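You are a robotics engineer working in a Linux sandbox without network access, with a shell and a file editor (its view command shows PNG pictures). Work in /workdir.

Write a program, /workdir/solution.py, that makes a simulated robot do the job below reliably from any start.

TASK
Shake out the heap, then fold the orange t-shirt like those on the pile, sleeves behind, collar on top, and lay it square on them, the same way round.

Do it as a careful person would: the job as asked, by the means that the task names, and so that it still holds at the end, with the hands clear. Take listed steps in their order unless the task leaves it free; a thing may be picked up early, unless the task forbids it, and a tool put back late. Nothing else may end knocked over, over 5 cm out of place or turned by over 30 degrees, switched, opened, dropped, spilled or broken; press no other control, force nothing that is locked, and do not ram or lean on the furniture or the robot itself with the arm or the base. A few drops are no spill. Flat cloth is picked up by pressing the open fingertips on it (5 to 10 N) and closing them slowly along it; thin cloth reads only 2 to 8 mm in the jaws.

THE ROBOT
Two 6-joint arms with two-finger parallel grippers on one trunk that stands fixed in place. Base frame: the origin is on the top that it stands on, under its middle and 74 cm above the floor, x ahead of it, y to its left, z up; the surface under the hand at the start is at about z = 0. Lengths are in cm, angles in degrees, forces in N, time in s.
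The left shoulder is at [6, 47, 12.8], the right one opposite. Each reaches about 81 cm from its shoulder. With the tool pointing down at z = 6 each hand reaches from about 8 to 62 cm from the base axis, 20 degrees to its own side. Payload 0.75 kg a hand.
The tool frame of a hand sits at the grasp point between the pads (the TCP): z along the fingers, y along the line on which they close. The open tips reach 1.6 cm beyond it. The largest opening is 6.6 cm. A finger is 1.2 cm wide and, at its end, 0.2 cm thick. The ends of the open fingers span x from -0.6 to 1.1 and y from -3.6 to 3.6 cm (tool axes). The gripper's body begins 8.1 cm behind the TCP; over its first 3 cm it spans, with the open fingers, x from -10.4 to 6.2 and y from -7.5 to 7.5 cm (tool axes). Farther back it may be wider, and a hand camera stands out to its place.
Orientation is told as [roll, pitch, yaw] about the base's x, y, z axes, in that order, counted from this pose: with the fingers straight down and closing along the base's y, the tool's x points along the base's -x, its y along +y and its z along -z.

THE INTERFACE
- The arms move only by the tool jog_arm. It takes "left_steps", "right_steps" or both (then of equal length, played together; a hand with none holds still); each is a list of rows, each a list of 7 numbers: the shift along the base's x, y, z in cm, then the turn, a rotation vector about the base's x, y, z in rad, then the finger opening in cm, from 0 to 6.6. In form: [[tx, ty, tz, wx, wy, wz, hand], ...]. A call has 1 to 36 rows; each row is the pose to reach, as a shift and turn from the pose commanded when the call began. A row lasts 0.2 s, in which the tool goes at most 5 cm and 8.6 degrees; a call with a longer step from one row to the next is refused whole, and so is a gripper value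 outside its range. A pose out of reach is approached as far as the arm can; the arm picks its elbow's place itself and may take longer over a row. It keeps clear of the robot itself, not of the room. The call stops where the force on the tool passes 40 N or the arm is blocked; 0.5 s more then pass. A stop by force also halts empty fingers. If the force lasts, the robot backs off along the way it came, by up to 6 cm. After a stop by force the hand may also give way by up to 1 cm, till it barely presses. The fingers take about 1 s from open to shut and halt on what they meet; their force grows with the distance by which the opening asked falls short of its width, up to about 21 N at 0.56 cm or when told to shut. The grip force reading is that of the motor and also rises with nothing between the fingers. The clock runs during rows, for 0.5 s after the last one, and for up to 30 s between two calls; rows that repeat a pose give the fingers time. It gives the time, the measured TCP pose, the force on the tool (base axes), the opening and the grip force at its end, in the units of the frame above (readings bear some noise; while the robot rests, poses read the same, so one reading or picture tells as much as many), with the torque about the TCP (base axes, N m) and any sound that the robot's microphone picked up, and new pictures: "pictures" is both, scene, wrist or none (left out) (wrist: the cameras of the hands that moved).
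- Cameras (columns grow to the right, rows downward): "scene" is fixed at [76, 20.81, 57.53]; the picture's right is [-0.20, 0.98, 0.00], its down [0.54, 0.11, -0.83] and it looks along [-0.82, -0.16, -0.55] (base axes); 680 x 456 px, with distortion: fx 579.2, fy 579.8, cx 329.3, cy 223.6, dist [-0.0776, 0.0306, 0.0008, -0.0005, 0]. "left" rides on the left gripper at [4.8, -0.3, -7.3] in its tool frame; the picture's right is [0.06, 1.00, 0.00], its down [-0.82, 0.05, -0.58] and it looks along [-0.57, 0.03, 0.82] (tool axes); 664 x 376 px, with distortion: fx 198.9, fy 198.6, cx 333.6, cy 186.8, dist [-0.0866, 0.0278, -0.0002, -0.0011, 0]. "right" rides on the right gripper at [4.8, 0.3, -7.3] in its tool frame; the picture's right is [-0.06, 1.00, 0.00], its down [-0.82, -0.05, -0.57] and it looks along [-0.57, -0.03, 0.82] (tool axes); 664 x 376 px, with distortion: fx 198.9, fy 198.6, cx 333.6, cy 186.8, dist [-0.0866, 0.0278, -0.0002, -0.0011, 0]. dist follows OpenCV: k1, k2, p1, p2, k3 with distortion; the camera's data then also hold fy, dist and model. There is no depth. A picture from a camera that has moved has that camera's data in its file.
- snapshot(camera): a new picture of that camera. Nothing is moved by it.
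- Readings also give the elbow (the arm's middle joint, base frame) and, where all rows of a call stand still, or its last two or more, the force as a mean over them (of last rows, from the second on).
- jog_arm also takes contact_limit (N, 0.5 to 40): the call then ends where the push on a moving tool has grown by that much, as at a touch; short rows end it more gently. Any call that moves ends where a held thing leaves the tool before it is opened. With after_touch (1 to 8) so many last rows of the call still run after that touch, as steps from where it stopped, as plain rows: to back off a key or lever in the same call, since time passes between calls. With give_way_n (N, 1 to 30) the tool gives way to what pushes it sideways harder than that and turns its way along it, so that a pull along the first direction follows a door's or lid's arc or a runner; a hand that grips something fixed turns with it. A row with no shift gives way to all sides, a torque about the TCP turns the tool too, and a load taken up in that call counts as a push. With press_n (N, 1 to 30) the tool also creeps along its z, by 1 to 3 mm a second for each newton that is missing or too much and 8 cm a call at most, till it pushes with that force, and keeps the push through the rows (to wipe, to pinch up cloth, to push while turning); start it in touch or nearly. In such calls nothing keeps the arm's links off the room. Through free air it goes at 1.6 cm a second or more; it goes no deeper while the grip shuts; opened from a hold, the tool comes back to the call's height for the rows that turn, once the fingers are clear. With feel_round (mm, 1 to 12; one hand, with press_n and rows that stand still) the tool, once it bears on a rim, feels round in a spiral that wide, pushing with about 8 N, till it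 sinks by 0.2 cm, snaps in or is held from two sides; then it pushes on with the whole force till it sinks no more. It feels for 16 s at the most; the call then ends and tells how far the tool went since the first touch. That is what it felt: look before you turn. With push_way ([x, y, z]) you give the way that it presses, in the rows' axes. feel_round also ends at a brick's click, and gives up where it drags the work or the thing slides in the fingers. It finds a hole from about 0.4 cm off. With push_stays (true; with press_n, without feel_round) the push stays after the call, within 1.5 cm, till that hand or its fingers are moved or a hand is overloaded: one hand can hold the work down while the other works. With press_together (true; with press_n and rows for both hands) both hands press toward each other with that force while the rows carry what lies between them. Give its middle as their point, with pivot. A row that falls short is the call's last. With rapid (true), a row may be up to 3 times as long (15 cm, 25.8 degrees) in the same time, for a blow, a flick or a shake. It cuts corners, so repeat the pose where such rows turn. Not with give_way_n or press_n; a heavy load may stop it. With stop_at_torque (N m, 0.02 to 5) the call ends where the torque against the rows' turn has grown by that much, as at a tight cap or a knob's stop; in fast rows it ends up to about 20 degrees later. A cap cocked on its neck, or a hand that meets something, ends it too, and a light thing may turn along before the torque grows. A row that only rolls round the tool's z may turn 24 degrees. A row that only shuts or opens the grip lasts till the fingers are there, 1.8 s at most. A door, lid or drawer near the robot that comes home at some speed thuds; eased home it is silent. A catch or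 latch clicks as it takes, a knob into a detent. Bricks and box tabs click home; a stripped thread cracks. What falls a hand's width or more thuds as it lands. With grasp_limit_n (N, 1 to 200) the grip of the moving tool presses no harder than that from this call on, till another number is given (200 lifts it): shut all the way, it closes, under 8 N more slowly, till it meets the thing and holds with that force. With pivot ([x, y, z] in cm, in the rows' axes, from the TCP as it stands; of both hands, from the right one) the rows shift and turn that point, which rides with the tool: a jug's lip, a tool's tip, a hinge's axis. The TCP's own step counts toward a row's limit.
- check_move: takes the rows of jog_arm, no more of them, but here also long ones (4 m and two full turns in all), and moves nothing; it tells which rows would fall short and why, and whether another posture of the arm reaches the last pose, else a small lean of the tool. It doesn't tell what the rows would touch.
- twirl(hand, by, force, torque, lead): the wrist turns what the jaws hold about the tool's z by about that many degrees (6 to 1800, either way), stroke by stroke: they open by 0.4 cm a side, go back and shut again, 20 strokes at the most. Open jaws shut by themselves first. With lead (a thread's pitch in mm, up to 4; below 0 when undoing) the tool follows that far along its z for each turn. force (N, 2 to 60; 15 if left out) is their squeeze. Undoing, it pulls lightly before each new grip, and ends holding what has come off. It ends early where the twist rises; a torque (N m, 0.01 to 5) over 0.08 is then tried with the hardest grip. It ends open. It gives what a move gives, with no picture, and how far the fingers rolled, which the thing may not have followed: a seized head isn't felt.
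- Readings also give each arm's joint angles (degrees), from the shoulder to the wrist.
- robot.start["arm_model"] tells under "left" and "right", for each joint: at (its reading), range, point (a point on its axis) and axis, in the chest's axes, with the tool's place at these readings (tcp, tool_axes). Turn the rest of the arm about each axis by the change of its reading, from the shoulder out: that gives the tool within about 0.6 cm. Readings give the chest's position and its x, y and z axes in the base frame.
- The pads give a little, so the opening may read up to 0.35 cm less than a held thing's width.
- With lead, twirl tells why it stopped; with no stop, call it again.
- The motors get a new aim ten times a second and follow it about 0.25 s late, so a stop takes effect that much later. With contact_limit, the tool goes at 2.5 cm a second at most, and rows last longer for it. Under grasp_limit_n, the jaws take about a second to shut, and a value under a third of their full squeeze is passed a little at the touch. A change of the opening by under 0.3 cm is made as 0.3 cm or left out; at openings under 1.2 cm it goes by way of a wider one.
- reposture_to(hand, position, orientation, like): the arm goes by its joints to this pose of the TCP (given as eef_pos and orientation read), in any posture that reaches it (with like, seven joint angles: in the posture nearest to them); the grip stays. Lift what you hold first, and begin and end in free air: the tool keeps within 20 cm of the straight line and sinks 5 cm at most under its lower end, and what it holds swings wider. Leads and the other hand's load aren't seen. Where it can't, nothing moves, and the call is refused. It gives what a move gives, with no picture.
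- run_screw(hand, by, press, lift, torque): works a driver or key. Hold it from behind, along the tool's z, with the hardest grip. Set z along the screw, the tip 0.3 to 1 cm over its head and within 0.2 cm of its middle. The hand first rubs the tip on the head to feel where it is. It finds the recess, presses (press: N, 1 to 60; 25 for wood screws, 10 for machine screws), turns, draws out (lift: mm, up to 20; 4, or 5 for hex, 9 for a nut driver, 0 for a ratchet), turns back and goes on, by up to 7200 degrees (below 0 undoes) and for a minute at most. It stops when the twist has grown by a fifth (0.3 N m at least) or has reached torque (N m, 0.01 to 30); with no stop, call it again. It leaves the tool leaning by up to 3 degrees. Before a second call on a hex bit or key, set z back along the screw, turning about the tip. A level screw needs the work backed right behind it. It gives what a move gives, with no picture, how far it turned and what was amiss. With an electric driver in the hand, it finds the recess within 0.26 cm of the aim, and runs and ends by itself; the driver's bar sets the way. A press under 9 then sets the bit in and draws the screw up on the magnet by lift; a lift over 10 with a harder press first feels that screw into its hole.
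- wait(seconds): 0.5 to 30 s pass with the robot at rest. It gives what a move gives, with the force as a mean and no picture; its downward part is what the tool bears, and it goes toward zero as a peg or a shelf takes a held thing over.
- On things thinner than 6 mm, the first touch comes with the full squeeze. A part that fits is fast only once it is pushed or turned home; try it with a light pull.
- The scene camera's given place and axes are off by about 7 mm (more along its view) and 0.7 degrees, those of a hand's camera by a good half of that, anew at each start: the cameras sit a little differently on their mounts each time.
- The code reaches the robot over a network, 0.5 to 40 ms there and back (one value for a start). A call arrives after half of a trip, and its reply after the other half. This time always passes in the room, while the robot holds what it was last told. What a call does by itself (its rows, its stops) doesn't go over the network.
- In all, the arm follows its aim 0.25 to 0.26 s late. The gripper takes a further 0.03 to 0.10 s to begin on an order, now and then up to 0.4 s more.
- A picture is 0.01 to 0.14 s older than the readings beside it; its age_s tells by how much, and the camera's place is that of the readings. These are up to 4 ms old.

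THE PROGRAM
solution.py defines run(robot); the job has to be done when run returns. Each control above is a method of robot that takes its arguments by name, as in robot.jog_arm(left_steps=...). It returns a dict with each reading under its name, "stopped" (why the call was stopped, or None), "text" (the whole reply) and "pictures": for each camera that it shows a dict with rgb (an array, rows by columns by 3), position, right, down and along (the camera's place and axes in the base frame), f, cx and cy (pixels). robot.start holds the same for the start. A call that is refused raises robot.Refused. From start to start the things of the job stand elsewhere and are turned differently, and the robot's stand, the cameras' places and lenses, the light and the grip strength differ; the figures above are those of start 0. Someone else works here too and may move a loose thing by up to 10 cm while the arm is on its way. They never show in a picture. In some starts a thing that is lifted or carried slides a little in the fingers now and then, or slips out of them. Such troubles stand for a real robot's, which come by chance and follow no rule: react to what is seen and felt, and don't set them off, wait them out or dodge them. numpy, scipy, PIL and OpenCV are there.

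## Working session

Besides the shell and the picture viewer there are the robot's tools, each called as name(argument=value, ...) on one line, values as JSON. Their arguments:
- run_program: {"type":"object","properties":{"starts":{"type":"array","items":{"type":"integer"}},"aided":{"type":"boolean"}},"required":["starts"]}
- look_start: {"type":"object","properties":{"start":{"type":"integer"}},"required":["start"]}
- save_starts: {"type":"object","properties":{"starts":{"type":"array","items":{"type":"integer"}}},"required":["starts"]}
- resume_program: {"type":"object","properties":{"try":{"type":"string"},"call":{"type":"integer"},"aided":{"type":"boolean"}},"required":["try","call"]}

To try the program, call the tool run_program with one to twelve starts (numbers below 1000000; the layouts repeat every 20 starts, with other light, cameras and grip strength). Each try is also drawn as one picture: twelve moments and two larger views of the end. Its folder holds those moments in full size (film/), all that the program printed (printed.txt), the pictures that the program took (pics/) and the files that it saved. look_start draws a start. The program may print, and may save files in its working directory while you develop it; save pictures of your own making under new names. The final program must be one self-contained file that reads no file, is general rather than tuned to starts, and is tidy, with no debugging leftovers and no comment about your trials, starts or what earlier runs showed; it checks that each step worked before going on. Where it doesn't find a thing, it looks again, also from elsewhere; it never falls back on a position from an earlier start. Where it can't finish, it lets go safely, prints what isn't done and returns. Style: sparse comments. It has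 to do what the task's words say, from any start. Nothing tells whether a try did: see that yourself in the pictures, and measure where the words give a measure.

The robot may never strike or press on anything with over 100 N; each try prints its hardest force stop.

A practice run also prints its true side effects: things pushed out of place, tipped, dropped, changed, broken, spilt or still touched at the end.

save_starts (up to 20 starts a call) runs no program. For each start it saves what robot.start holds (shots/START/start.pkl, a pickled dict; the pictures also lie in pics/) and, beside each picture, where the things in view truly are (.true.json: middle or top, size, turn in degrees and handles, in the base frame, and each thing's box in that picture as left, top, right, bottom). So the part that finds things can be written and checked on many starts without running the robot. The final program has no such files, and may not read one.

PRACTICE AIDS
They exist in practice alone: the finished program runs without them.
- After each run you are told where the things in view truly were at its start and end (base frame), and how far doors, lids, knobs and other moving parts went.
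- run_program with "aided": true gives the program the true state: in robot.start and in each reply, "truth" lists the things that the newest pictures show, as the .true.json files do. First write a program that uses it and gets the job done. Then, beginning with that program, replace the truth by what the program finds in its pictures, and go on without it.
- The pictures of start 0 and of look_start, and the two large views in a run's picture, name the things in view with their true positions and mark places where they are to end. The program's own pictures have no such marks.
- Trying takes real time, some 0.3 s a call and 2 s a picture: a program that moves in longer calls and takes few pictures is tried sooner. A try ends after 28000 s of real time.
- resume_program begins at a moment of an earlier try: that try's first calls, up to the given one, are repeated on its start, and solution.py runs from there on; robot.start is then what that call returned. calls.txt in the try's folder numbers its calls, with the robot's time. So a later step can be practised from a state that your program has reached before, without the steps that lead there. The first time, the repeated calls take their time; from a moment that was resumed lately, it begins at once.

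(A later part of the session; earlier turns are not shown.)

```bash
cd /workdir; cat src/a_head.py src/b_arms.py src/c_eyes.py
```

```text
"""Shakes out the orange t-shirt, folds it and lays it on the pile of folded ones."""
import re
from collections import namedtuple
from contextlib import suppress
from itertools import combinations

import cv2
import numpy as np
from scipy.spatial import cKDTree
from scipy.spatial.transform import Rotation

HANDS = ('left', 'right')
SIDE = {'left': 1, 'right': -1}
OTHER = {'left': 'right', 'right': 'left'}
UP = np.array([0.0, 0.0, 1.0])
LAST_START = 1800  # s on the robot's clock; no new attempt is begun later


class Trouble(Exception):
    """A step did not work; the job goes on from a new look."""


# ---------------------------------------------------------------- geometry

def unit(degrees):
    return np.array([np.cos(np.radians(degrees)), np.sin(np.radians(degrees))])


def heading(d):
    return np.degrees(np.arctan2(d[1], d[0]))


def wrap(degrees, period=360):
    return (degrees + period / 2) % period - period / 2


def norm(v):
    return np.linalg.norm(v, axis=-1)


def at(xy, z):
    return np.array([xy[0], xy[1], z], float)


def place(pose, points):
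    """From (along, across) of a pose (x, y, heading) to the base frame."""
    points = np.asarray(points, float)
    return pose[:2] + points[..., :1] * unit(pose[2]) + points[..., 1:] * unit(pose[2] + 90)


def within(pose, xy):
    d = np.asarray(xy, float) - pose[:2]
    return np.stack([d @ unit(pose[2]), d @ unit(pose[2] + 90)], -1)


def rectangle(pose, length, width):
    return place(pose, np.array([[-1, -1], [1, -1], [1, 1], [-1, 1]]) * [length / 2, width / 2])


def resample(polygon, gap):
    p = np.r_[polygon, polygon[:1]]
    s = np.r_[0, np.cumsum(norm(np.diff(p, axis=0)))]
    t = np.arange(0, s[-1], gap)
    return np.c_[np.interp(t, s, p[:, 0]), np.interp(t, s, p[:, 1])]


# ---------------------------------------------------------------- arms

SHOULDER = {h: np.array([6, 47 * SIDE[h], 12.8]) for h in HANDS}
UPPER_ARM, FOREARM, WRIST, LONGEST = 30.59, 30.0, 19.97, 76.0
FINGERS_DOWN = np.diag([-1.0, 1.0, -1.0])
GRIPPER_BODY = np.array([[x, y, z] for x, y in ((-10.4, -3.5), (-10.4, 3.5), (6.2, -3.5), (6.2, 3.5),
                                                (-3, -7.5), (-3, 7.5), (3, -7.5), (3, 7.5)) for z in (-8.1, -12)])
TILTS = Rotation.from_rotvec([[0, 0, 0]] + [[*(np.radians(m) * unit(a)), 0] for m in range(2, 102, 2)
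                                            for a in range(0, 360, 15)]).as_matrix()
Way = namedtuple('Way', 'position rotation opening rows', defaults=(None, None, None, 1))


def tool(yaw, lean=0):
    """Jaws level and across the direction yaw, the fingers leaning forward along it."""
    return Rotation.from_euler('ZY', [yaw, -lean], degrees=True).as_matrix() @ FINGERS_DOWN


def azimuth(hand, p):
    return heading(np.asarray(p)[:2] - SHOULDER[hand][:2])


def can_take(hand, p, R, margin=0.0, partner=None):
    """Which of the rotations R the arm can take at p, keeping to its side of a partner hand."""
    w = p - WRIST * R[:, :, 2] - SHOULDER[hand]
    reach, swing = norm(w), np.arctan2(w[:, 1], w[:, 0])
    bend = np.arccos(np.clip((reach ** 2 - UPPER_ARM ** 2 - FOREARM ** 2) / (2 * UPPER_ARM * FOREARM), -1, 1))
    rise = np.arctan2(norm(w[:, :2]), w[:, 2]) - np.arctan2(FOREARM * np.sin(bend), UPPER_ARM + FOREARM * np.cos(bend))
    along = np.c_[np.sin(rise + bend) * np.cos(swing), np.sin(rise + bend) * np.sin(swing), np.cos(rise + bend)]
    across = np.c_[-np.sin(swing), np.cos(swing), 0 * swing]
    M = np.stack([np.cross(across, along), across, along], 1) @ R
    twist, pitch, roll = np.degrees([np.arctan2(M[:, 1, 2], M[:, 0, 2]), np.arccos(np.clip(M[:, 2, 2], -1, 1)),
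                                     np.arctan2(M[:, 2, 1], -M[:, 2, 0])])
    good = (reach < 59.5 - 0.8 * margin) & (np.degrees(swing) * SIDE[hand] > margin - 75)
    good &= (np.degrees(rise) < 77) & (np.degrees(bend) < 158) & (np.abs(twist) < 100)
    good &= (pitch > 13) & (pitch < 120 - 2 * margin) & (np.abs(roll) < 165 - 10 * margin)
    if partner is not None:
        gap = (partner - p) * [1, 1, 0]
        good &= (gap @ R @ GRIPPER_BODY.T).max(1) < norm(gap) * (norm(gap) / 2 - 0.5 - 0.5 * min(margin, 1))
    return good


def nearest_rotation(hand, p, R, partner=None):
    """R, leant as little as lets the arm reach p with room to spare; more is spared up high."""
    spare = np.clip((p[2] - 8) / 8, 0, 2.6)
    if can_take(hand, p, R[None], spare, partner)[0]:
        return R
    tilted = R @ TILTS
    for margin in (spare, spare / 2, 0):
        good = can_take(hand, p, tilted, margin, partner)
        if good.any():
            return tilted[good.argmax()]
    raise Trouble('a pose is out of reach')


def turn_between(A, B):
    return Rotation.from_matrix(B @ A.T).as_rotvec()


def blend(a, b, share):
    turn = Rotation.from_rotvec(turn_between(a.rotation, b.rotation) * share).as_matrix()
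    return Way(a.position + (b.position - a.position) * share, turn @ a.rotation,
               a.opening + (b.opening - a.opening) * share)


def subdivide(stages, step, turn):
    """Rows of at most this step and turn through stages that each hold a Way for every moving hand."""
    rows = stages[:1]
    for a, b in zip(stages, stages[1:]):
        n = max(max(norm(b[h].position - a[h].position) / step, b[h].rows,
                    np.degrees(norm(turn_between(a[h].rotation, b[h].rotation))) / turn) for h in b)
        n = int(np.ceil(n - 1e-6))
        rows += [{h: blend(a[h], b[h], i / n) for h in b} for i in range(1, n + 1)]
    return rows


class Arms:
    def __init__(self, robot):
        self.robot, self.reading = robot, robot.start
        self.opening = {h: min(6.6, self.width(h)) if self.width(h) > 2.4 else 0.0 for h in HANDS}

    def position(self, hand):
        return np.array(self.reading[hand + '_eef_pos'], float)

    def rotation(self, hand):
        return Rotation.from_euler('xyz', self.reading[hand + '_orientation'], degrees=True).as_matrix() @ FINGERS_DOWN

    def width(self, hand):
        return self.reading[hand + '_gripper_width']

    def now(self, hands):
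        return {h: Way(self.position(h), self.rotation(h), self.opening[h]) for h in hands}

    def plan(self, ways, step, turn):
        stages = [self.now(ways)]
        for k in range(max(map(len, ways.values()))):
            stage = {}
            for h, way in ways.items():
                goal = way[k] if k < len(way) else Way()
                stage[h] = Way(*(old if new is None else new for old, new in zip(stages[-1][h], goal)))
                stage[h] = stage[h]._replace(position=np.array(stage[h].position, float))
            stages.append(stage)
        rows = subdivide(stages, step, turn - 0.4)
        for row in rows[1:]:
            for h, w in row.items():
                partner = row[OTHER[h]].position if len(row) == 2 else None
                if norm(w.position - stages[0][h].position) > 0.01:
                    row[h] = w._replace(rotation=nearest_rotation(h, w.position, w.rotation, partner))
        return subdivide(rows, step, turn)[1:]

    def move(self, ways, step=4.5, retries=2, **options):
        """Takes each hand through its list of Ways, leaning the tools where the reach asks for it."""
        rows = self.plan(ways, step, 25 if options.get('rapid') else 8.4)
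        start = self.now(ways)
        while rows:
            part, rows = rows[:36], rows[36:]
            steps = {h + '_steps': [[*map(float, r[h].position - start[h].position),
                                     *map(float, turn_between(start[h].rotation, r[h].rotation)),
                                     float(np.clip(r[h].opening, 0, 6.6))] for r in part] for h in ways}
            try:
                self.reading = self.robot.jog_arm(**steps, **options)
            except self.robot.Refused as refusal:
                raise Trouble(str(refusal))
            start = part[-1]
            self.opening.update({h: start[h].opening for h in ways})
            if self.reading['stopped']:
                raise Trouble(self.reading['stopped'])
            short = re.search(r'out of reach.*?row (\d+)', self.reading['text'])
            if short:
                rest = part[int(short.group(1)):] + rows
                if rest and retries:
                    return self.move({h: [r[h] for r in rest[len(rest) > 1:]] for h in ways}, step, retries - 1, **options)
                if rest:
                    raise Trouble('a pose is out of reach')
        return self.reading

    def shift(self, shifts, **options):
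        return self.move({h: [Way(self.position(h) + d)] for h, d in shifts.items()}, **options)

    def reposture(self, hand, position):
        """Frees an arm that its rows no longer move, by way of its joints."""
        with suppress(self.robot.Refused):
            self.reading = self.robot.reposture_to(hand=hand, position=list(map(float, position)), orientation=[0, 0, 0])


# ---------------------------------------------------------------- cameras

def square(n):
    return np.ones((n, n), np.uint8)


def grow(mask, kernel):
    return cv2.dilate(mask.astype(np.uint8), kernel) > 0


def shrink(mask, kernel):
    return cv2.erode(mask.astype(np.uint8), kernel) > 0


def large_parts(mask, least):
    _, labels, stats, _ = cv2.connectedComponentsWithStats(mask.astype(np.uint8))
    return (stats[:, cv2.CC_STAT_AREA] > least)[labels] & mask


class View:
    """A picture with its colour classes and a camera pose that can be corrected."""

    def __init__(self, picture, doubt=2.5):
        self.doubt = np.repeat([np.radians(doubt), 0.5], 3)
        self.rgb = np.ascontiguousarray(picture['rgb'])
        axes = np.array([picture['right'], picture['down'], picture['along']], float).T
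        self.told = np.array(picture['position'], float), Rotation.from_matrix(axes).as_matrix()
        self.correct(np.zeros(6))
        self.K = np.array([[picture['f'], 0, picture['cx']], [0, picture.get('fy', picture['f']), picture['cy']], [0, 0, 1.0]])
        self.dist = np.array(picture.get('dist', [0] * 5), float)
        colour = cv2.GaussianBlur(self.rgb.astype(np.float32), (0, 0), 0.7)
        hue, sat, val = cv2.split(cv2.cvtColor(colour, cv2.COLOR_RGB2HSV))
        dark = (val < 40) | ((val < 75) & (sat < 0.35))
        blue = (hue > 198) & (hue < 232) & (sat > 0.22) & ~dark
        table = (hue > 33) & (hue < 62) & (sat > 0.2) & (sat < 0.62) & (val > 70)
        self.orange = (hue > 10) & (hue < 31.5) & (sat > 0.52) & ~dark
        self.white = (sat < 0.3) & (val > 130) & ((hue < 100) | (sat < 0.12))
        grey = dark | (((val < 56) | ((sat < 0.66) & (val < 72)) | ((sat < 0.4) & (val < 125))) & ~blue & ~table)
        self.clear = ~grow(large_parts(grow(shrink(grey, square(3)), square(3)), 1500), square(13))
        blueness = (colour[..., 2] + 2) / (colour[..., 0] + colour[..., 2] + 4)
        self.rim = self.mat_rim(large_parts(blue, 400), table, self.orange | dark, blueness)

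    def correct(self, error):
        self.p = self.told[0] + error[3:]
        self.R = Rotation.from_rotvec(error[:3]).as_matrix() @ self.told[1]

    def mat_rim(self, mat, table, other, tone):
        """Rays, in the camera's axes, to the border between the mat and the table."""
        near = grow(mat, square(11))
        if (near & table).sum() < 50:
            return np.zeros((0, 3))
        level = (np.median(tone[mat]) + np.median(tone[near & table])) / 2
        inner = (tone > level) & near
        edge = inner & ~shrink(inner, square(3)) & ~grow(other, square(7))
        edge &= grow(shrink(mat, square(3)), square(7)) & grow(shrink(table, square(3)), square(7))
        v, u = np.nonzero(edge)
        if len(u) < 20:
            return np.zeros((0, 3))
        pick = np.linspace(0, len(u) - 1, min(len(u), 300)).astype(int)
        u, v = u[pick], v[pick]
        slope = np.stack([g[v, u] for g in np.gradient(tone)[::-1]], 1)
        offset = slope * ((level - tone[v, u]) / (norm(slope) ** 2 + 1e-6))[:, None]
        pixels = np.c_[u, v] + np.clip(offset, -1.5, 1.5)
        xy = cv2.undistortPointsIter(pixels.reshape(-1, 1, 2), self.K, self.dist, None, None, (3, 30, 1e-6))
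        rays = np.c_[xy.reshape(-1, 2), np.ones(len(u))]
        return rays / norm(rays)[:, None]

    def project(self, points):
        q = (points - self.p) @ self.R
        depth = np.maximum(q[..., 2], 1e-3)
        x, y = q[..., 0] / depth, q[..., 1] / depth
        r2 = np.minimum(x * x + y * y, 25)
        k1, k2, p1, p2, k3 = self.dist
        radial = 1 + r2 * (k1 + r2 * (k2 + r2 * k3))
        u = self.K[0, 0] * (x * radial + 2 * p1 * x * y + p2 * (r2 + 2 * x * x)) + self.K[0, 2]
        v = self.K[1, 1] * (y * radial + p1 * (r2 + 2 * y * y) + 2 * p2 * x * y) + self.K[1, 2]
        return np.clip(u, -1e4, 1e4).astype(np.float32), np.clip(v, -1e4, 1e4).astype(np.float32)


def rim_error(view, mat):
    """Angle from each rim ray to the nearest side of the mat (x, y, heading, length, width)."""
    corners = np.c_[rectangle(mat, *mat[3:]), np.zeros(4)] - view.p
    normals = np.cross(np.roll(corners, -1, 0), corners)
    return (view.rim @ view.R.T @ (normals / norm(normals)[:, None]).T).min(1)


def calibrate(views, mat=None):
    """Corrects the cameras' poses by the mat's rim; a mat that isn't given is found as well."""
    known = mat is not None
    if not known:
        rim = []
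        for view in views:
            rays = view.rim @ view.R.T
            rays = rays[rays[:, 2] < -0.4]
            rim.append((view.p - rays * (view.p[2] / rays[:, 2:]))[:, :2])
        rim = np.concatenate(rim)
        if len(rim) < 200:
            raise Trouble('the mat is not in view')
        low, high = np.percentile(rim, [4, 96], 0)
        mat = np.r_[(low + high) / 2, 0, high - low]
    prior = np.r_[np.full(5, 1e10 if known else 1e-2), np.concatenate([view.doubt for view in views]) ** -2.0]
    first = np.r_[mat, np.zeros(6 * len(views))]
    x = first.copy()

    def error(view, y):
        view.correct(y[5:])
        return rim_error(view, y[:5])

    for scale in [0.06] * 4 + [0.02] * 4 + [0.006] * 3 + [0.002] * 3:
        H, g = np.diag(prior), prior * (x - first)
        for i, view in enumerate(views):
            k = np.r_[0:5, 5 + 6 * i:11 + 6 * i]
            r = error(view, x[k])
            J = np.array([error(view, x[k] + d) - r for d in np.eye(11) * 1e-5]).T * 1e5
            weight = 0.2 / min(scale, 0.006) ** 2 / (1 + (r / scale) ** 2) ** 2
            H[np.ix_(k, k)] += J.T @ (J * weight[:, None])
            g[k] += J.T @ (weight * r)
        x -= np.linalg.solve(H, g)
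    for view, found in zip(views, x[5:].reshape(-1, 6)):
        view.correct(found)
    return x[:5]


# ---------------------------------------------------------------- the table from above

CELL = 0.2
GX, GY = np.meshgrid(np.arange(72, -2, -CELL), np.arange(62, -44, -CELL), indexing='ij')
Block = namedtuple('Block', 'pose length width height')


def to_xy(cells):
    return np.array([GX[0, 0], GY[0, 0]]) - np.asarray(cells, float)[..., ::-1] * CELL


def to_cells(xy):
    return ((np.array([GX[0, 0], GY[0, 0]]) - xy) / CELL)[..., ::-1]


def disc(radius):
    n = 2 * round(radius / CELL) + 1
    return cv2.getStructuringElement(cv2.MORPH_ELLIPSE, (n, n))


def filled(polygon):
    mask = np.zeros(GX.shape, np.uint8)
    cv2.fillPoly(mask, [np.round(to_cells(polygon) * 8).astype(np.int32)], 1, shift=3)
    return mask > 0


def area(mask):
    return mask.sum() * CELL ** 2


def points(mask):
    return np.c_[GX[mask], GY[mask]]


def outline(mask, gap=0.5):
    """Counter-clockwise points round the largest part of a mask."""
    contour = max(cv2.findContours(mask.astype(np.uint8), cv2.RETR_EXTERNAL, cv2.CHAIN_APPROX_NONE)[0], key=len)
    xy = to_xy(contour[:, 0])
    return resample(np.mean([np.roll(xy, k, 0) for k in range(-2, 3)], 0), gap)


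def parts(mask):
    """The larger parts of a mask with their holes filled, largest first."""
    contours = cv2.findContours(mask.astype(np.uint8), cv2.RETR_EXTERNAL, cv2.CHAIN_APPROX_NONE)[0]
    found = [filled(to_xy(c[:, 0])) for c in contours if cv2.contourArea(c) * CELL ** 2 > 50]
    return sorted(found, key=area, reverse=True)


def warp(view, z):
    layers = np.dstack([view.orange, view.white, view.clear]).astype(np.float32)
    return cv2.remap(layers, *view.project(np.dstack([GX, GY, np.full_like(GX, z)])), cv2.INTER_LINEAR)


def hidden_by(view, pile, z):
    foot = rectangle(pile.pose, pile.length + 2.5, pile.width + 3)
    top = view.p[:2] + (foot - view.p[:2]) * (view.p[2] - z) / (view.p[2] - pile.height)
    return filled(cv2.convexHull(np.r_[foot, top].astype(np.float32))[:, 0])


def from_above(views, z, pile=None):
    """The orange things on the plane z and the white print, from the steepest views."""
    total, shares = np.zeros(GX.shape), np.zeros(GX.shape + (2,))
    for view in views:
        layers = warp(view, z)
        seen = layers[..., 2] > 0.99
        if pile:
            seen &= ~hidden_by(view, pile, z)
        height = view.p[2] - z
        steep = height ** 2 / (height ** 2 + (GX - view.p[0]) ** 2 + (GY - view.p[1]) ** 2)
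        inside = cv2.distanceTransform(seen.astype(np.uint8), cv2.DIST_L2, 3)
        weight = np.minimum(inside / 10, 1) * steep ** 6 / height ** 2
        total += weight
        shares += layers[..., :2] * weight[..., None]
    orange, white = np.moveaxis(shares, 2, 0) / np.maximum(total, 1e-15)
    cloth = grow(shrink(orange > 0.5, disc(0.3)), disc(0.3))
    cloth |= (orange + white > 0.5) & shrink(grow(cloth, disc(4)), disc(4))
    cloth = shrink(grow(cloth, disc(0.3)), disc(0.3))
    return parts(cloth), white > 0.4


def block_round(mask, angle, height):
    """The least rectangle round a mask, headed as near to the given angle as can be."""
    centre, sides, found = cv2.minAreaRect(outline(mask).astype(np.float32))
    turned = angle + wrap(found - angle, 90)
    length, width = sides if abs(wrap(turned - found, 180)) < 45 else sides[::-1]
    return Block(np.r_[centre, wrap(turned)], length, width, height)


def fill_of(mask, block):
    return area(mask) / (block.length * block.width)


def pile_in(views, height):
    """The pile, if in view: the orange rectangle with a print on it. The print lies away from the collar."""
    things, white = from_above(views, height)
    found = []
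    for thing in things:
        for core in parts(shrink(thing, disc(4))):
            top = thing & grow(core, disc(5.5))
            mark = white & shrink(top, disc(0.6))
            if area(mark) > 8 and area(top) < 680:
                block = block_round(top, heading(points(top).mean(0) - points(mark).mean(0)), height)
                found.append((fill_of(top, block), block))
    fill, pile = max(found, key=lambda f: f[0], default=(0, None))
    return pile if fill > 0.78 else None


def print_height(views, pile):
    """The height at which two views see the pile's print at the same place."""
    top = filled(rectangle(pile.pose, pile.length - 3, pile.width - 5))
    marks = [(warp(view, pile.height)[..., 1] > 0.4) & top for view in views]
    if min(map(area, marks)) < 8:
        return pile.height
    spots = [points(mark).mean(0) for mark in marks]
    slopes = [(view.p[:2] - spot) / (view.p[2] - pile.height) for view, spot in zip(views, spots)]
    d = slopes[0] - slopes[1]
    return pile.height + np.clip((spots[1] - spots[0]) @ d / (d @ d), -3, 3)
```

```bash
cd /workdir; cat src/d_shape.py src/e_job.py
```

```text
# ---------------------------------------------------------------- the shirt's shape

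# Neck, collar, shoulder, cuff (two corners), armpit and hem, as (toward the collar, across).
HALF_PATTERN = np.array([[21, 0], [21.8, 4.7], [16.3, 12.5], [10.5, 23], [3.8, 18.3], [4.8, 14.8], [-21.8, 14.8]])
# What must be covered before folding: the sleeves' ends and the hem's corners may be turned in.
HALF_CORE = np.array([[19, 0], [20, 4.7], [15.2, 11.5], [11, 14.5], [4, 13], [-16, 13], [-19.5, 9]])
PATTERN, CORE = (np.r_[half, half[:0:-1] * [1, -1]] for half in (HALF_PATTERN, HALF_CORE))


def match_pattern(mask):
    """The pose in which the flat shirt's outline best fits round the mask, and how well (1: wholly)."""
    coarse = cv2.resize(mask.astype(np.float32), None, fx=0.25, fy=0.25, interpolation=cv2.INTER_AREA)
    cell, r = 4 * CELL, 40
    best = (-np.inf, None)
    for angle in range(0, 360, 4):
        shape = np.zeros((2 * r + 1, 2 * r + 1), np.uint8)
        corners = r - place(np.array([0, 0, angle]), PATTERN)[:, ::-1] / cell
        cv2.fillPoly(shape, [np.round(corners * 8).astype(np.int32)], 255, cv2.LINE_AA, 3)
        shape = shape.astype(np.float32) / 255
        soft = cv2.GaussianBlur(shape, (0, 0), 1.5)
        edges = -cv2.Laplacian(soft, cv2.CV_32F)
        kernel = edges / (edges * shape).sum() + np.minimum(2 * soft, 1) * cell ** 2 / 500
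        scores = cv2.filter2D(coarse, -1, kernel, borderType=cv2.BORDER_CONSTANT) - area(mask) / 500
        _, score, _, where = cv2.minMaxLoc(scores)
        if score > best[0]:
            best = score, np.r_[to_xy(np.array(where) * 4 + 1.5), angle]
    score, pose = best
    model = resample(PATTERN, 0.25)
    normals = (np.roll(model, -1, 0) - np.roll(model, 1, 0))[:, ::-1] * [1, -1]
    normals /= norm(normals)[:, None]
    tree, seen = cKDTree(model), outline(mask, 1.0)
    for _ in range(6):
        q = within(pose, seen)
        distance, i = tree.query(q)
        n, weight = normals[i], 1 / (1 + (distance / 1.5) ** 2) ** 2
        J = np.c_[n, q[:, 0] * n[:, 1] - q[:, 1] * n[:, 0]]
        e = np.linalg.solve(J.T @ (J * weight[:, None]) + np.diag([0.5, 0.5, 50]), J.T @ (weight * ((q - model[i]) * n).sum(1)))
        pose = np.r_[place(pose, e[:2]), wrap(pose[2] + np.degrees(e[2]))]
    return pose, score


Tip = namedtuple('Tip', 'point inward angle')


def tips(mask):
    """The corners of a mask's outline, and plain points of its edges between them."""
    o = outline(mask)
    before, after = np.roll(o, 8, 0) - o, np.roll(o, -8, 0) - o
    angle = (heading(before.T) - heading(after.T)) % 360
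    found, free = [], angle < 200
    for i in np.argsort(angle):
        if free[i]:
            found.append(Tip(o[i], unit(heading(after[i]) + angle[i] / 2), angle[i]))
            free[(i + np.arange(-9, 10)) % len(o)] = False
    return found


def flaws(mask, pose):
    """The area that the flat shirt would cover and doesn't (the collar's counts more), and the area beyond it."""
    bare = within(pose, points(filled(place(pose, CORE)) & ~mask))
    missing = np.where((bare[:, 0] > 10) & (np.abs(bare[:, 1]) < 8), 4, 1).sum() * CELL ** 2
    return missing, area(mask & ~grow(filled(place(pose, PATTERN)), disc(2.5)))


def hems(mask):
    """Pairs of corners that could be those of the hem, each with the way in to the body; the likeliest first."""
    found, rim, pairs = [tip for tip in tips(mask) if tip.angle < 138], outline(mask), []
    for a in found:
        for b in found:
            length = norm(b.point - a.point)
            if not 22.5 < length < 32:
                continue
            pose = np.r_[(a.point + b.point) / 2, heading(b.point - a.point) + 90]
            q = within(pose, rim)
            body = filled(rectangle(np.r_[place(pose, [12, 0]), pose[2]], 20, length - 3))
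            cover = area(body & mask) / area(body)
            beside = np.abs(q[q[:, 0] < 15, 1]).max() - length / 2
            if cover > 0.92 and q[:, 0].min() > -3.5 and q[:, 0].max() > 32 and beside < 6:
                pairs.append((abs(length - 29) + beside - q[:, 0].min(), a.point, b.point, pose[2]))
    return [pair[1:] for pair in sorted(pairs, key=lambda pair: pair[0])]


def extent(mask, pose, axis, where):
    """The least and the greatest reach of a mask along one axis of a pose, at a place on the other axis."""
    q = within(pose, points(mask))
    line = q[np.abs(q[:, 1 - axis] - where) < 0.8, axis]
    if not len(line):
        raise Trouble('the shirt does not lie as it should')
    return np.percentile(line, [0.5, 99.5])


# ---------------------------------------------------------------- looking and handling

STANCE_ANGLES = np.array([(yaw, lean) for yaw in range(-180, 180, 6) for lean in (-24, -12, 0, 8, 16, 24, 30, 36, 42)])
STANCES = np.array([tool(*angles) for angles in STANCE_ANGLES])
Touch = namedtuple('Touch', 'point rotation cost')
Sight = namedtuple('Sight', 'mask print')


class Workplace:
    """Where the mat, the pile and the shirt are."""

    def __init__(self, robot):
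        self.arms = Arms(robot)
        self.mat = self.pile = None
        self.lane = 0.0

    def look(self, spots):
        ways = {h: [Way(spot, tool(0), 6.6)] for h, spot in spots.items()}
        return [View(p) for p in self.arms.move(ways, pictures='wrist')['pictures'].values()]

    def look_over_mat(self):
        stops = [{'left': (25, self.lane + 14, 32), 'right': (18, self.lane - 14, 31)},
                 {'left': (41, self.lane + 14, 24), 'right': (46, self.lane - 14, 24)}]
        return [view for stop in stops[::1 if self.arms.position('left')[0] < 33 else -1] for view in self.look(stop)]

    def find_places(self):
        scene = View(self.arms.robot.snapshot(camera='scene')['pictures']['scene'], doubt=0.5)
        views = self.look_over_mat() + self.look({'left': (36, 34, 34)}) + self.look({'left': (22, 34, 34)})
        self.mat = calibrate(views + [scene])
        above = self.find_pile()
        aside = self.look({'left': at(self.pile.pose[:2] - [7, 16], 30)})
        calibrate(aside, self.mat)
        self.pile = pile_in(above, print_height(above + aside, self.pile))
        self.choose_lane()

    def choose_lane(self):
        edge = rectangle(*self.pile[:3])[:, 1].min()
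        self.lane = np.clip(min(0, edge - 24.5), self.mat[1] - 3.5, self.mat[1] + 3.5)

    def find_pile(self):
        """Looks for the pile till it lies right under the camera; gives that view."""
        elsewhere = [(30, 34), (32, 18), (30, 46), (40, 32), (22, 28)]
        spot = self.pile.pose[:2] if self.pile else elsewhere.pop(0)
        for _ in range(9):
            views = self.look({'left': at(np.subtract(spot, [7, 0]), 37)})
            calibrate(views, self.mat)
            pile = pile_in(views, self.pile.height if self.pile else 4.0)
            if pile and norm(pile.pose[:2] - spot) < 4.5:
                self.pile = pile
                return views
            if not pile and not elsewhere:
                break
            spot = pile.pose[:2] if pile else elsewhere.pop(0)
        raise Trouble('the pile is not in view')

    def survey(self, z=0.6):
        views = self.look_over_mat()
        calibrate(views, self.mat)
        things, white = from_above(views, z, self.pile)
        beside_pile = filled(rectangle(self.pile.pose, self.pile.length + 4.5, self.pile.width + 5))
        if any(area(thing & beside_pile) > 8 for thing in things) or len(things) > 1:
            with suppress(Trouble):
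                self.find_pile()
                things, white = from_above(views, z, self.pile)
        if not things:
            raise Trouble('the shirt is not in view')
        return Sight(things[0], white & shrink(things[0], disc(1)))


class Hands(Workplace):
    """Ways to handle cloth."""

    def parked(self, hand):
        return [Way(at(self.arms.position(hand), max(self.arms.position(hand)[2], 16))),
                Way((28, self.lane + 36 * SIDE[hand], 28), tool(-20 * SIDE[hand]))]

    def stance(self, hand, xy, yaw, partner=None, period=360, strict=1.0):
        """The best way to set a hand's tips on the cloth at xy, facing about yaw; None if there is none."""
        tips = at(xy, 0.3)
        partner = None if partner is None else at(partner, 0)
        good = can_take(hand, tips + UP, STANCES, 1, partner) & can_take(hand, tips + 7 * UP, STANCES, 0.3, partner)
        body = tips + (GRIPPER_BODY - [0, 0, 1.6]) @ STANCES.transpose(0, 2, 1)
        across = within(self.mat, body[..., :2])[..., 1]
        beside = ((across < -self.mat[4] / 2 - 0.5) & (body[..., 2] < 9.5)) | ((across > self.mat[4] / 2 - 1) & (body[..., 2] < 6.5))
        good &= ~beside.any(1)
        cost = strict * np.abs(wrap(STANCE_ANGLES[:, 0] - yaw, period)) + 0.6 * np.abs(STANCE_ANGLES[:, 1])
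        cost += 0.1 * np.abs(wrap(STANCE_ANGLES[:, 0] - azimuth(hand, xy)))
        best = np.where(good, cost, np.inf).argmin()
        return Touch(np.array(xy, float), STANCES[best], cost[best]) if good[best] else None

    def facing(self, p, q, strict=1.0):
        """Touches for both hands at two points, facing each other; None if they can't be had."""
        options = []
        for left, right in ((p, q), (q, p)):
            if left[1] > right[1] - 3:
                pair = {'left': self.stance('left', left, heading(right - left), right, strict=strict),
                        'right': self.stance('right', right, heading(left - right), left, strict=strict)}
                if all(pair.values()):
                    options.append(pair)
        return min(options, key=lambda pair: sum(t.cost for t in pair.values()), default=None)

    def set_down(self, touches, opening, height=0.6):
        if not touches or not all(touches.values()):
            raise Trouble('the shirt is out of reach')
        ways = {h: self.parked(h) for h in HANDS}
        for h, t in touches.items():
            above = at(t.point, height) - 1.6 * t.rotation[:, 2]
            ways[h] = [Way(at(self.arms.position(h), max(self.arms.position(h)[2], 12))),
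                       Way(above + 10 * UP, t.rotation, opening), Way(above)]
        self.arms.move(ways)

    def pinch(self, touches, opening=4.5, height=0.6):
        self.set_down(touches, opening, height)
        self.arms.move({h: [Way(rows=2), Way(opening=0, rows=5), Way()] for h in touches}, press_n=5, grasp_limit_n=6)
        self.arms.shift({h: 3 * UP for h in touches}, step=1.5)
        self.check_grip(touches)

    def check_grip(self, hands):
        if min(map(self.arms.width, hands)) < 0.07:
            raise Trouble('the jaws are empty')

    def let_go(self, wipes):
        """Opens the jaws, wipes the cloth off them the given way and rises."""
        ways = {}
        for h, wipe in wipes.items():
            p = self.arms.position(h)
            ways[h] = [Way(opening=3), Way(p + at(wipe, 0.4), rows=3), Way(p + at(wipe, 12))]
        self.arms.move(ways)

    def stroke(self, touches, runs, height=0.8):
        """Slides the open fingertips along the cloth with a light push."""
        self.set_down(touches, 3, height)
        self.arms.move({h: [Way(rows=3), Way(self.arms.position(h) + at(run, 0))] for h, run in runs.items()},
                       step=1.2, press_n=3)
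        self.arms.shift({h: 10 * UP for h in touches})

    def carry_over(self, goals, rise):
        """Takes what the hands hold over an arc to these points and leaves it there."""
        ways, wipes = {}, {}
        for h, goal in goals.items():
            p = self.arms.position(h)
            d, angles = goal - p, np.linspace(0, np.pi, 11)[1:]
            ways[h] = [Way(p + d * (1 - np.cos(t)) / 2 + UP * rise * norm(d) / 2 * np.sin(t)) for t in angles]
            wipes[h] = 3.5 * unit(heading(d))
        self.arms.move(ways)
        self.check_grip(goals)
        self.let_go(wipes)

    def shake(self, hands):
        ways = {h: [Way(self.arms.position(h) - depth * UP) for depth in (10, 10, 0, 0) * 2] for h in hands}
        self.arms.move(ways, step=14, rapid=True)
        self.check_grip(hands)

    def abreast(self, half, stops, line=None, **options):
        """Both hands, this far to either side of a line (else the lane), go through stops of (along, z, lean)."""
        line = np.array([0, self.lane, 0]) if line is None else line
        self.arms.move({h: [Way(at(place(line, [a, half * SIDE[h]]), z), tool(line[2] - 86 * SIDE[h], lean))
                            for a, z, lean in stops] for h in HANDS}, **options)

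    def span(self):
        return norm(self.arms.position('left') - self.arms.position('right'))

    def stretch(self):
        """Draws the hands apart till the cloth between them is taut."""
        for turn in range(8):
            hand, before = HANDS[turn % 2], self.span()
            self.arms.move({hand: [Way(rows=8)]}, press_n=2, push_way=[0, SIDE[hand], 0])
            if self.span() < before + 1.8 or self.span() > 44:
                break

    def shake_out(self, hand, touch, height=0.6):
        """Lifts the shirt by one point, shakes it and draws it out along the mat's diagonal."""
        self.pinch({hand: touch}, height=height)
        side = SIDE[hand]
        top, far = (34, self.lane + 14 * side, 52), (58, self.lane + 14 * side, 45)
        near = (17, side * max(side * self.lane - 12, -12), 3.5)
        self.arms.move({hand: [Way(self.arms.position(hand) + 20 * UP), Way(top, tool(azimuth(hand, top), 60))]})
        self.shake([hand])
        self.arms.move({hand: [Way(far), Way(rows=2), Way(near, tool(-100 * side, 28))]})
        self.let_go({hand: np.zeros(2)})
        return np.array([near[:2], near[:2]])

    def spread(self, touches, start, end, top):
        """Lifts the shirt by two points, shakes it taut and lays it down from x = start to x = end."""
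        self.pinch(touches)
        half = self.span() / 2 - 0.3
        self.arms.shift({h: 9 * UP for h in HANDS})
        self.abreast(half, [(30, 46, 55)])
        self.check_grip(HANDS)
        self.stretch()
        half = self.span() / 2 - 0.3
        self.abreast(half, [(30, 46, 55)])
        self.shake(HANDS)
        way = np.sign(end - start)
        start = min(start, 6 + np.sqrt(LONGEST ** 2 - (47 + abs(self.lane) - half) ** 2 - (44 - SHOULDER['left'][2]) ** 2))
        self.abreast(half, [(start, 44, 55)] * 3 + [(start, top, 50), (end - 5 * way, 4.5, 16), (end, 2.4, 16)])
        held = np.array([self.arms.position(h)[:2] for h in HANDS])
        self.let_go({h: np.array([2 * way, 0.8 * SIDE[h]]) for h in HANDS})
        return held

    def put_down(self):
        """Leaves whatever the hands hold in the middle of the mat, and raises them."""
        for _ in range(3):
            holding = [h for h in HANDS if self.arms.opening[h] < 1 and self.arms.width(h) > 0.07]
            with suppress(Trouble):
                if holding:
                    self.arms.move({h: [Way(at(self.arms.position(h), 34))] for h in HANDS})
                    self.abreast(np.clip(self.span() / 2, 7, 14), [(38, 30, 40), (26, 5, 28)], np.array([0, self.mat[1] - 4, 0]))
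                self.arms.move({h: [Way(opening=4), Way(at(self.arms.position(h), 24))] for h in HANDS})
                return
        for h in HANDS:
            self.arms.reposture(h, (30, self.lane + 20 * SIDE[h], 24))
```

```bash
cd /workdir; cat src/f_steps.py src/g_fold.py; cat src/y_dev.py src/z2.py
```

```text
# ---------------------------------------------------------------- opening the shirt out

def distance_to_segment(xy, ends):
    d = ends[1] - ends[0]
    share = np.clip((xy - ends[0]) @ d / (d @ d + 1e-9), 0, 1)
    return norm(xy - ends[0] - share[..., None] * d)


class Opener(Hands):
    """Takes the shirt up by ever better points till it lies flat, face down, along the lane."""

    def __init__(self, robot):
        super().__init__(robot)
        self.held = None
        self.steps = self.hem_lays = self.in_a_row = 0
        self.chance = np.random.default_rng(0)

    def free_tips(self, mask):
        room = np.array([self.pile.length, self.pile.width]) / 2 + 3.5
        return [tip for tip in tips(mask) if (np.abs(within(self.pile.pose, tip.point)) > room).any()]

    def whim(self):
        """Varies the choice of holds more and more, so that no poor hold is taken for ever."""
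        return self.chance.normal() * np.clip(self.steps - 3, 0, 8) / 8

    def take_tip(self, mask):
        """Shakes the shirt out by the sharpest tip that lies far from where it was last held."""
        far = lambda tip: 0 if self.held is None else distance_to_segment(tip.point, self.held)
        for tip in sorted(self.free_tips(mask), key=lambda tip: tip.angle - 5 * far(tip) + 20 * self.whim()):
            xy = tip.point + 1.8 * tip.inward
            options = [(self.stance(h, xy, heading(tip.inward), period=180, strict=0.3), h) for h in HANDS]
            options = [option for option in options if option[0]]
            if options:
                touch, hand = min(options, key=lambda option: option[0].cost + norm(xy - SHOULDER[option[1]][:2]))
                return self.shake_out(hand, touch)
        raise Trouble('the shirt is out of reach')

    def free_pair(self, mask):
        """The two ends of a shirt drawn out by one point; else two free tips with the shirt to one side."""
        found, cloth = self.free_tips(mask), points(mask)[::20]
        free = np.array([distance_to_segment(tip.point, self.held) for tip in found])
        sharp = np.clip([(170 - tip.angle) / 80 for tip in found], 0, 1)
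        drawn_out = norm(self.held[0] - self.held[1]) < 1
        pairs = []
        for i, j in combinations(range(len(found)), 2):
            a, b = found[i], found[j]
            length = norm(a.point - b.point)
            share = np.mean((cloth - a.point) @ unit(heading(b.point - a.point) + 90) > 0)
            if drawn_out and length > 39:
                pairs.append((sharp[i] + sharp[j] + length / 6, a, b))
            elif not drawn_out and 19 < length < 50:
                worth = (free[i] + free[j]) / free.max() + length / 40 - 4 * min(share, 1 - share)
                pairs.append((sharp[i] + sharp[j] + worth + 0.25 * self.whim(), a, b))
        for _, a, b in sorted(pairs, key=lambda pair: -pair[0])[:6]:
            touches = self.facing(a.point + 1.8 * a.inward, b.point + 1.8 * b.inward, strict=0.5)
            if touches:
                return touches

    def hem_pair(self, mask, pose, score):
        candidates = hems(mask)
        if score > 0.48:
            candidates = [c for c in candidates if abs(wrap(c[2] - pose[2])) < 30]
            rim = outline(mask)
            wanted = place(pose, [[-21.8, 14.8], [-21.8, -14.8]])
            ends = [rim[norm(rim - corner).argmin()] for corner in wanted]
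            if norm(ends - wanted).max() < 4:
                candidates.insert(0 if norm(ends - wanted).max() < 2.5 else len(candidates), (*ends, pose[2]))
        for a, b, inward in candidates:
            if self.in_a_row < (2 if norm(a - b) > 26 else 1):
                along = 1.6 * unit(heading(b - a))
                touches = self.facing(a + along + 1.5 * unit(inward), b - along + 1.5 * unit(inward))
                if touches:
                    return touches

    def lay_face_down(self, sight, touches):
        left, right = touches['left'].point, touches['right'].point
        lies_beyond = (points(sight.mask).mean(0) - right) @ unit(heading(left - right) - 90) > 0
        if lies_beyond == (area(sight.print) < 6):
            return self.spread(touches, 62, 14, 43)
        return self.spread(touches, 10, 56.5, 43)

    def open_further(self, sight, pose, score):
        size = area(sight.mask)
        self.steps += 1
        touches = self.hem_pair(sight.mask, pose, score) if size > 880 else None
        self.in_a_row = self.in_a_row + 1 if touches else 0
        if touches:
            self.hem_lays += 1
            return self.lay_face_down(sight, touches)
        if self.held is not None and (size > 620 or norm(self.held[0] - self.held[1]) < 1):
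            touches = self.free_pair(sight.mask)
        return self.spread(touches, 62, 20, 38) if touches else self.take_tip(sight.mask)

    def smooth(self, pose):
        """Strokes the shoulders outward."""
        spots = place(pose, [[10, 12.5], [10, -12.5]])
        touches = self.facing(*spots)
        out = unit(heading(spots[0] - spots[1])) * np.sign(spots[0, 1] - spots[1, 1])
        self.stroke(touches, {h: 4 * SIDE[h] * out for h in HANDS})

    def open_out(self):
        smoothed = False
        while self.arms.reading['t'] < LAST_START:
            sight = self.survey()
            pose, score = match_pattern(sight.mask)
            missing, extra = flaws(sight.mask, pose)
            placed = abs(wrap(pose[2], 180)) < 20 and abs(pose[0] - 35) < 7 and abs(pose[1] - self.lane) < 6
            allowed = min(20 + 4 * self.hem_lays, 44) + (0 if smoothed else 30)
            if self.steps and placed and area(sight.print) < 6 and missing < allowed and extra < 15:
                if smoothed:
                    return sight, pose
                self.smooth(pose)
                smoothed = True
            else:
                self.held, smoothed = self.open_further(sight, pose, score), False
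        raise Trouble('the shirt could not be spread out flat')


# ---------------------------------------------------------------- folding and stacking

class Folder(Opener):
    """Folds the face-down shirt into a packet of the pile's size. Poses are headed toward the collar."""

    def fold_edge(self, mask, pose, side, along, crease, inset, onward=0.0):
        """Takes the shirt's edge at one place over a crease that lies this far from its middle line."""
        across = side * extent(mask, pose, 1, along)[(side + 1) // 2] - inset
        spot = place(pose, [along, side * across])
        hand = 'left' if side * unit(pose[2])[0] > 0 else 'right'
        self.pinch({hand: self.stance(hand, spot, pose[2], period=180)}, opening=4)
        self.carry_over({hand: at(place(pose, [along + onward, side * (2 * crease - across)]), 4)}, rise=0.8)

    def fold_sides(self, sight, pose):
        half = self.pile.width / 2
        q = within(pose, points(sight.mask))
        for side in (1, -1):
            self.fold_edge(sight.mask, pose, side, -16, half - 0.7, 1.0)
        for side in (1, -1):
            sleeve = q[(side * q[:, 1] > 15.3) & (q[:, 0] > 0), 0]
            self.fold_edge(sight.mask, pose, side, sleeve.mean() - 1.5 if len(sleeve) > 150 else 8, half, 1.5, 1.5)
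        for _ in range(4):
            mask = self.survey(1.0).mask
            q = within(pose, points(mask))
            along, across = q[np.abs(q[:, 1]).argmax()]
            if abs(across) < half + 2.4:
                return mask
            near = q[q[:, 1] * np.sign(across) > abs(across) - 1]
            along = np.median(near[np.abs(near[:, 0] - along) < 8, 0])
            self.fold_edge(mask, pose, int(np.sign(across)), along, half - 0.4, 1.0)
        raise Trouble('the sides do not stay folded')

    def fold_in_half(self, mask, angle):
        strip = block_round(mask, angle, 0)
        if not (38 < strip.length < 47 and abs(strip.width - self.pile.width - 0.7) < 3.2):
            raise Trouble('the sides are not folded neatly')
        crease = strip.length / 2 - self.pile.length - 0.6
        edges = extent(mask, strip.pose, 1, 4 - strip.length / 2)
        across = edges.mean() + np.array([-1, 1]) * max(np.ptp(edges) / 2 - 2, 6.6)
        spots = np.array([[extent(mask, strip.pose, 0, b)[0] + 1.8, b] for b in across])
        touches = self.facing(*place(strip.pose, spots))
        self.pinch(touches, opening=4)
        goals = {}
        for h, touch in touches.items():
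            along, b = within(strip.pose, touch.point)
            goals[h] = at(place(strip.pose, [2 * crease - along, b - edges.mean()]), 4.5)
        self.carry_over(goals, rise=0.8)
        return self.find_packet(angle)

    def find_packet(self, angle):
        mask = self.survey(1.5).mask
        packet = block_round(mask, angle, 3.0)
        if max(abs(np.subtract(packet[1:3], self.pile[1:3]) - 0.6)) > 3 or fill_of(mask, packet) < 0.8:
            raise Trouble('the shirt is not folded neatly')
        return packet, mask

    def slide_packet(self, packet, goal):
        """Both hands press on the packet and move it toward a pose, by a quarter turn at most."""
        d = goal[:2] - packet.pose[:2]
        turn = np.clip(wrap(goal[2] - packet.pose[2]), -90, 90) if norm(d) < 9 else 0.0
        stops = []
        for share in np.linspace(0, 1, int(max(abs(turn) / 10, norm(d) / 1.5)) + 2):
            angle = turn * (share - 0.5)
            stops.append({h: Touch(packet.pose[:2] + d * share + SIDE[h] * (7 + share * abs(turn) / 150) * unit(90 + angle),
                                   tool(0.7 * angle - 90 * SIDE[h], 28), 0) for h in HANDS})
        self.set_down(stops[0], 4, packet.height - 0.8)
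        self.arms.move({h: [Way(rows=4)] + [Way(self.arms.position(h) + at(stop[h].point - stops[0][h].point, 0), stop[h].rotation)
                                            for stop in stops[1:]] for h in HANDS}, press_n=3)
        self.arms.shift({h: 10 * UP for h in HANDS})
        return self.find_packet(packet.pose[2] + turn)

    def ready_packet(self, packet, mask):
        """Brings the packet clear of the pile's way, with its crease at the far end."""
        goal = np.array([31, max(-9, self.mat[1] - 9.5), 180])
        for _ in range(7):
            d = packet.pose[:2] - goal[:2]
            if abs(d[0]) < 8 and -4 < d[1] < 2 and abs(wrap(packet.pose[2] - 180)) < 20:
                return packet, mask
            packet, mask = self.slide_packet(packet, goal)
        raise Trouble('the folded shirt could not be turned')

    def push_pile(self, goal, near):
        """Slides the pile to a pose with the left hand's open fingers against its side."""
        self.arms.move({'right': self.parked('right')})
        for _ in range(8):
            self.find_pile()
            pose = self.pile.pose
            d, turn = goal[:2] - pose[:2], wrap(goal[2] - pose[2])
            if norm(d) < near and abs(turn) < 15:
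                return
            inward = heading(d) + wrap(pose[2] - heading(d), 90)
            deep = 1 + self.pile[1 if abs(wrap(inward - pose[2], 180)) < 45 else 2] / 2
            slant = np.clip(wrap(heading(d) - inward), -25, 25)
            run = np.clip(d @ unit(inward + slant), 2, 17)
            steer = np.clip(turn, -1.3 * run, 1.3 * run)
            contact = np.array([-deep, np.clip(-deep * np.tan(np.radians(slant)) - (turn - steer) / 5, -5, 5)])
            before, after = np.r_[pose[:2], inward], np.r_[pose[:2] + run * unit(inward + slant), inward + steer]
            yaw = wrap(inward + 45, 180) - 45
            lean = 10 if abs(wrap(yaw - inward)) < 90 else -8
            start, back = place(before, contact - [3.5, 0]), place(after, contact - [2.5, 0])
            self.arms.move({'left': [Way(at(start, 16), tool(yaw, lean)), Way(at(start, 2.4))]})
            self.arms.move({'left': [Way(at(place(before, contact), 2.2)),
                                     Way(at(place(after, contact), 2.2), tool(yaw + steer, lean))]}, step=1.5)
            self.arms.move({'left': [Way(at(back, 2.6)), Way(at(back, 18))]})
            self.pile = self.pile._replace(pose=np.r_[after[:2], pose[2] + steer])
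        raise Trouble('the pile could not be slid into place')

    def lay_on_pile(self, packet, mask):
        """Lifts the packet by the ends of its crease and lays it on the pile with its other face up."""
        across = np.array([-1, 1]) * max(packet.width / 2 - 2.5, 6.6)
        spots = [[extent(mask, packet.pose, 0, b)[0] + 1.3, b] for b in across]
        self.pinch(self.facing(*place(packet.pose, spots)), opening=4, height=packet.height - 1)
        half, hang, top = self.span() / 2 + 0.3, packet.length - 1.3, self.pile.height + 0.5
        line = np.r_[place(packet.pose, np.mean(spots, 0)), wrap(packet.pose[2] + 180)]
        self.abreast(half, [(-1, 9, 30), (-7, 19, 32), (-10, top + hang + 5, 35)], line, step=3.5)
        self.check_grip(HANDS)
        end = 1.7 - packet.length / 2
        self.abreast(half, [(14.5, top + hang + 4, 40)] * 4, self.pile.pose, step=3)
        self.abreast(half, [(14.5, top + hang + 0.5, 40), (12.5, top + hang - 3.5, 40), (end + 14, top + 13, 35),
                            (end + 5, top + 6.5, 30), (end + 1, top + 3.2, 30), (end, top + 2.2, 30)], self.pile.pose, step=2.5)
        self.check_grip(HANDS)
        self.let_go({h: 2.5 * SIDE[h] * unit(self.pile.pose[2] + 90) for h in HANDS})

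    def stack(self, packet, mask):
        self.arms.move({'right': self.parked('right')})
        self.find_pile()
        home = self.pile.pose
        self.push_pile(np.array([np.clip(home[0], 28, 32), packet.pose[1] + 24.5, np.clip(home[2], -10, 0)]), 2.5)
        self.lay_on_pile(packet, mask)
        self.push_pile(home, 1.8)

    def fold(self):
        sight, pose = self.open_out()
        strip = self.fold_sides(sight, pose)
        self.stack(*self.ready_packet(*self.fold_in_half(strip, pose[2])))


# ================================================================ development only
import time, pickle, os
_log = open('log.txt', 'a')
def log(*a): print(*a, file=_log, flush=True)
np.set_printoptions(precision=1, suppress=True)

class Proxy:
    def __init__(s, robot):
        s.r, s.start, s.Refused, s.calls, s.t0, s.tr = robot, robot.start, robot.Refused, 0, time.time(), {}
        s.note(robot.start)
    def note(s, res):
        for t in res.get('truth') or []:
            s.tr[t['name'] + (str(round(t['centre'][2])) if 'folded' in t['name'] else '')] = t
    def jog_arm(s, **kw):
        import sys
        f = sys._getframe(2)
        while f.f_code.co_name in ('move', 'shift', 'abreast'): f = f.f_back
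        s.calls += 1
        try: res = s.r.jog_arm(**kw)
        except s.Refused as e: log('REFUSED', f.f_code.co_name, e); raise
        s.note(res)
        hs = [h for h in HANDS if h + '_steps' in kw]
        log('#%d [%s] t=%.1f r=%.0f n=%d' % (s.calls, f.f_code.co_name, res['t'], time.time() - s.t0, len(kw[hs[0] + '_steps'])), ' | '.join('%s %s %s F%s w%s' % (h[0], np.array(res[h + '_eef_pos']), np.round(res[h + '_orientation']).astype(int), np.round(res[h + '_ft_force']).astype(int), res[h + '_gripper_width']) for h in hs))
        for l in res['text'].split('\n'):
            if not l.startswith(('t:', 'left_', 'right_', 'chest', 'left joints allow', 'right joints allow', 'stops so far')): log('      >', l)
        return res
    def reposture_to(s, **kw):
        s.calls += 1; log('REPOSTURE', kw); return s.r.reposture_to(**kw)
    def snapshot(s, **kw):
        s.calls += 1; return s.r.snapshot(**kw)
    def snap(s, tag='', cam='scene'):
        res = s.r.snapshot(camera=cam); s.calls += 1; s.note(res)
        cv2.imwrite('s%03d_%s.png' % (s.calls, tag), res['pictures'][cam]['rgb'][..., ::-1])
    def shirt(s):
        return s.tr.get('orange t-shirt')

def mosaic(views, z, pile=None):
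    total = np.zeros(GX.shape); acc = np.zeros(GX.shape + (3,))
    for v in views:
        im = cv2.remap(np.dstack([v.rgb, v.clear]).astype(np.float32), *v.project(np.dstack([GX, GY, np.full_like(GX, z)])), cv2.INTER_LINEAR)
        seen = im[..., 3] > .99
        if pile: seen &= ~hidden_by(v, pile, z)
        h = v.p[2] - z; steep = h * h / (h * h + (GX - v.p[0]) ** 2 + (GY - v.p[1]) ** 2)
        w = np.minimum(cv2.distanceTransform(seen.astype(np.uint8), cv2.DIST_L2, 3) / 10, 1) * steep ** 6 / h ** 2
        total += w; acc += im[..., :3] * w[..., None]
    return np.clip(acc / np.maximum(total, 1e-15)[..., None], 0, 255).astype(np.uint8)[..., ::-1].copy()

_from_above = from_above
LAST = {}
def from_above(views, z, pile=None):
    LAST.update(views=views, z=z, pile=pile)
    return _from_above(views, z, pile)

class Dev(Folder):
    def __init__(s, robot):
        s.px = Proxy(robot); super().__init__(s.px); s.name = None
    def dump(s):
        if s.name: pickle.dump(s.data, open(s.name + '.pkl', 'wb'))
    def survey(s, z=0.6):
        sight = super().survey(z); t = s.px.shirt()
        s.name = 'o%03d' % s.px.calls
        cv2.imwrite(s.name + '.png', mosaic(LAST['views'], LAST['z'], LAST['pile']))
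        pose, score = match_pattern(sight.mask) if z < .7 else (np.zeros(3), 0)
        s.data = dict(mask=sight.mask, print=sight.print, pose=pose, score=score, truth=t, mat=s.mat, pile=tuple(s.pile), lane=s.lane, marks=[])
        s.dump(); b = block_round(sight.mask, 0, 0)
        log('SURVEY', s.name, 'area %.0f print %.0f' % (area(sight.mask), area(sight.print)), *(('score %.2f' % score, pose, 'flaws %.0f %.0f' % flaws(sight.mask, pose)) if z < .7 else (b.pose, np.array(b[1:3]), 'fill %.2f' % fill_of(sight.mask, b))), t and (t['lies_open'], t['top_z']))
        return sight
    def set_down(s, touches, *a, **k):
        if s.name and touches and all(touches.values()):
            s.data['marks'] += [(h, t.point, t.rotation[:2, 1]) for h, t in touches.items()]; s.dump()
        return super().set_down(touches, *a, **k)
    def find_pile(s):
        r = super().find_pile()
        t = max([t for t in s.px.tr.values() if 'folded' in t['name']], key=lambda t: t['centre'][2], default=None)
        log('PILE', s.pile.pose, np.array(s.pile[1:]), 'true', t and (t['centre'], t['yaw'] + 90))
        cv2.imwrite('q%03d.png' % s.px.calls, mosaic(LAST['views'], LAST['z']))
        return r
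    def lay_on_pile(s, *a):
        r = super().lay_on_pile(*a); s.arms.move({h: s.parked(h) for h in HANDS}); s.px.snap('laid'); log('LAID', s.px.shirt()); return r

def run(robot):
    job = Dev(robot)
    job.mat = np.array([42.43, -7.62, 0.45, 48.24, 55.29]); job.pile = Block(np.array([34.4, 35, -18.8]), 22.2, 18.4, 3.6); job.lane = -4.17
    job.stack(*job.ready_packet(*job.find_packet(0)))
    job.arms.move({h: job.parked(h) for h in HANDS}); job.px.snap('end')
```

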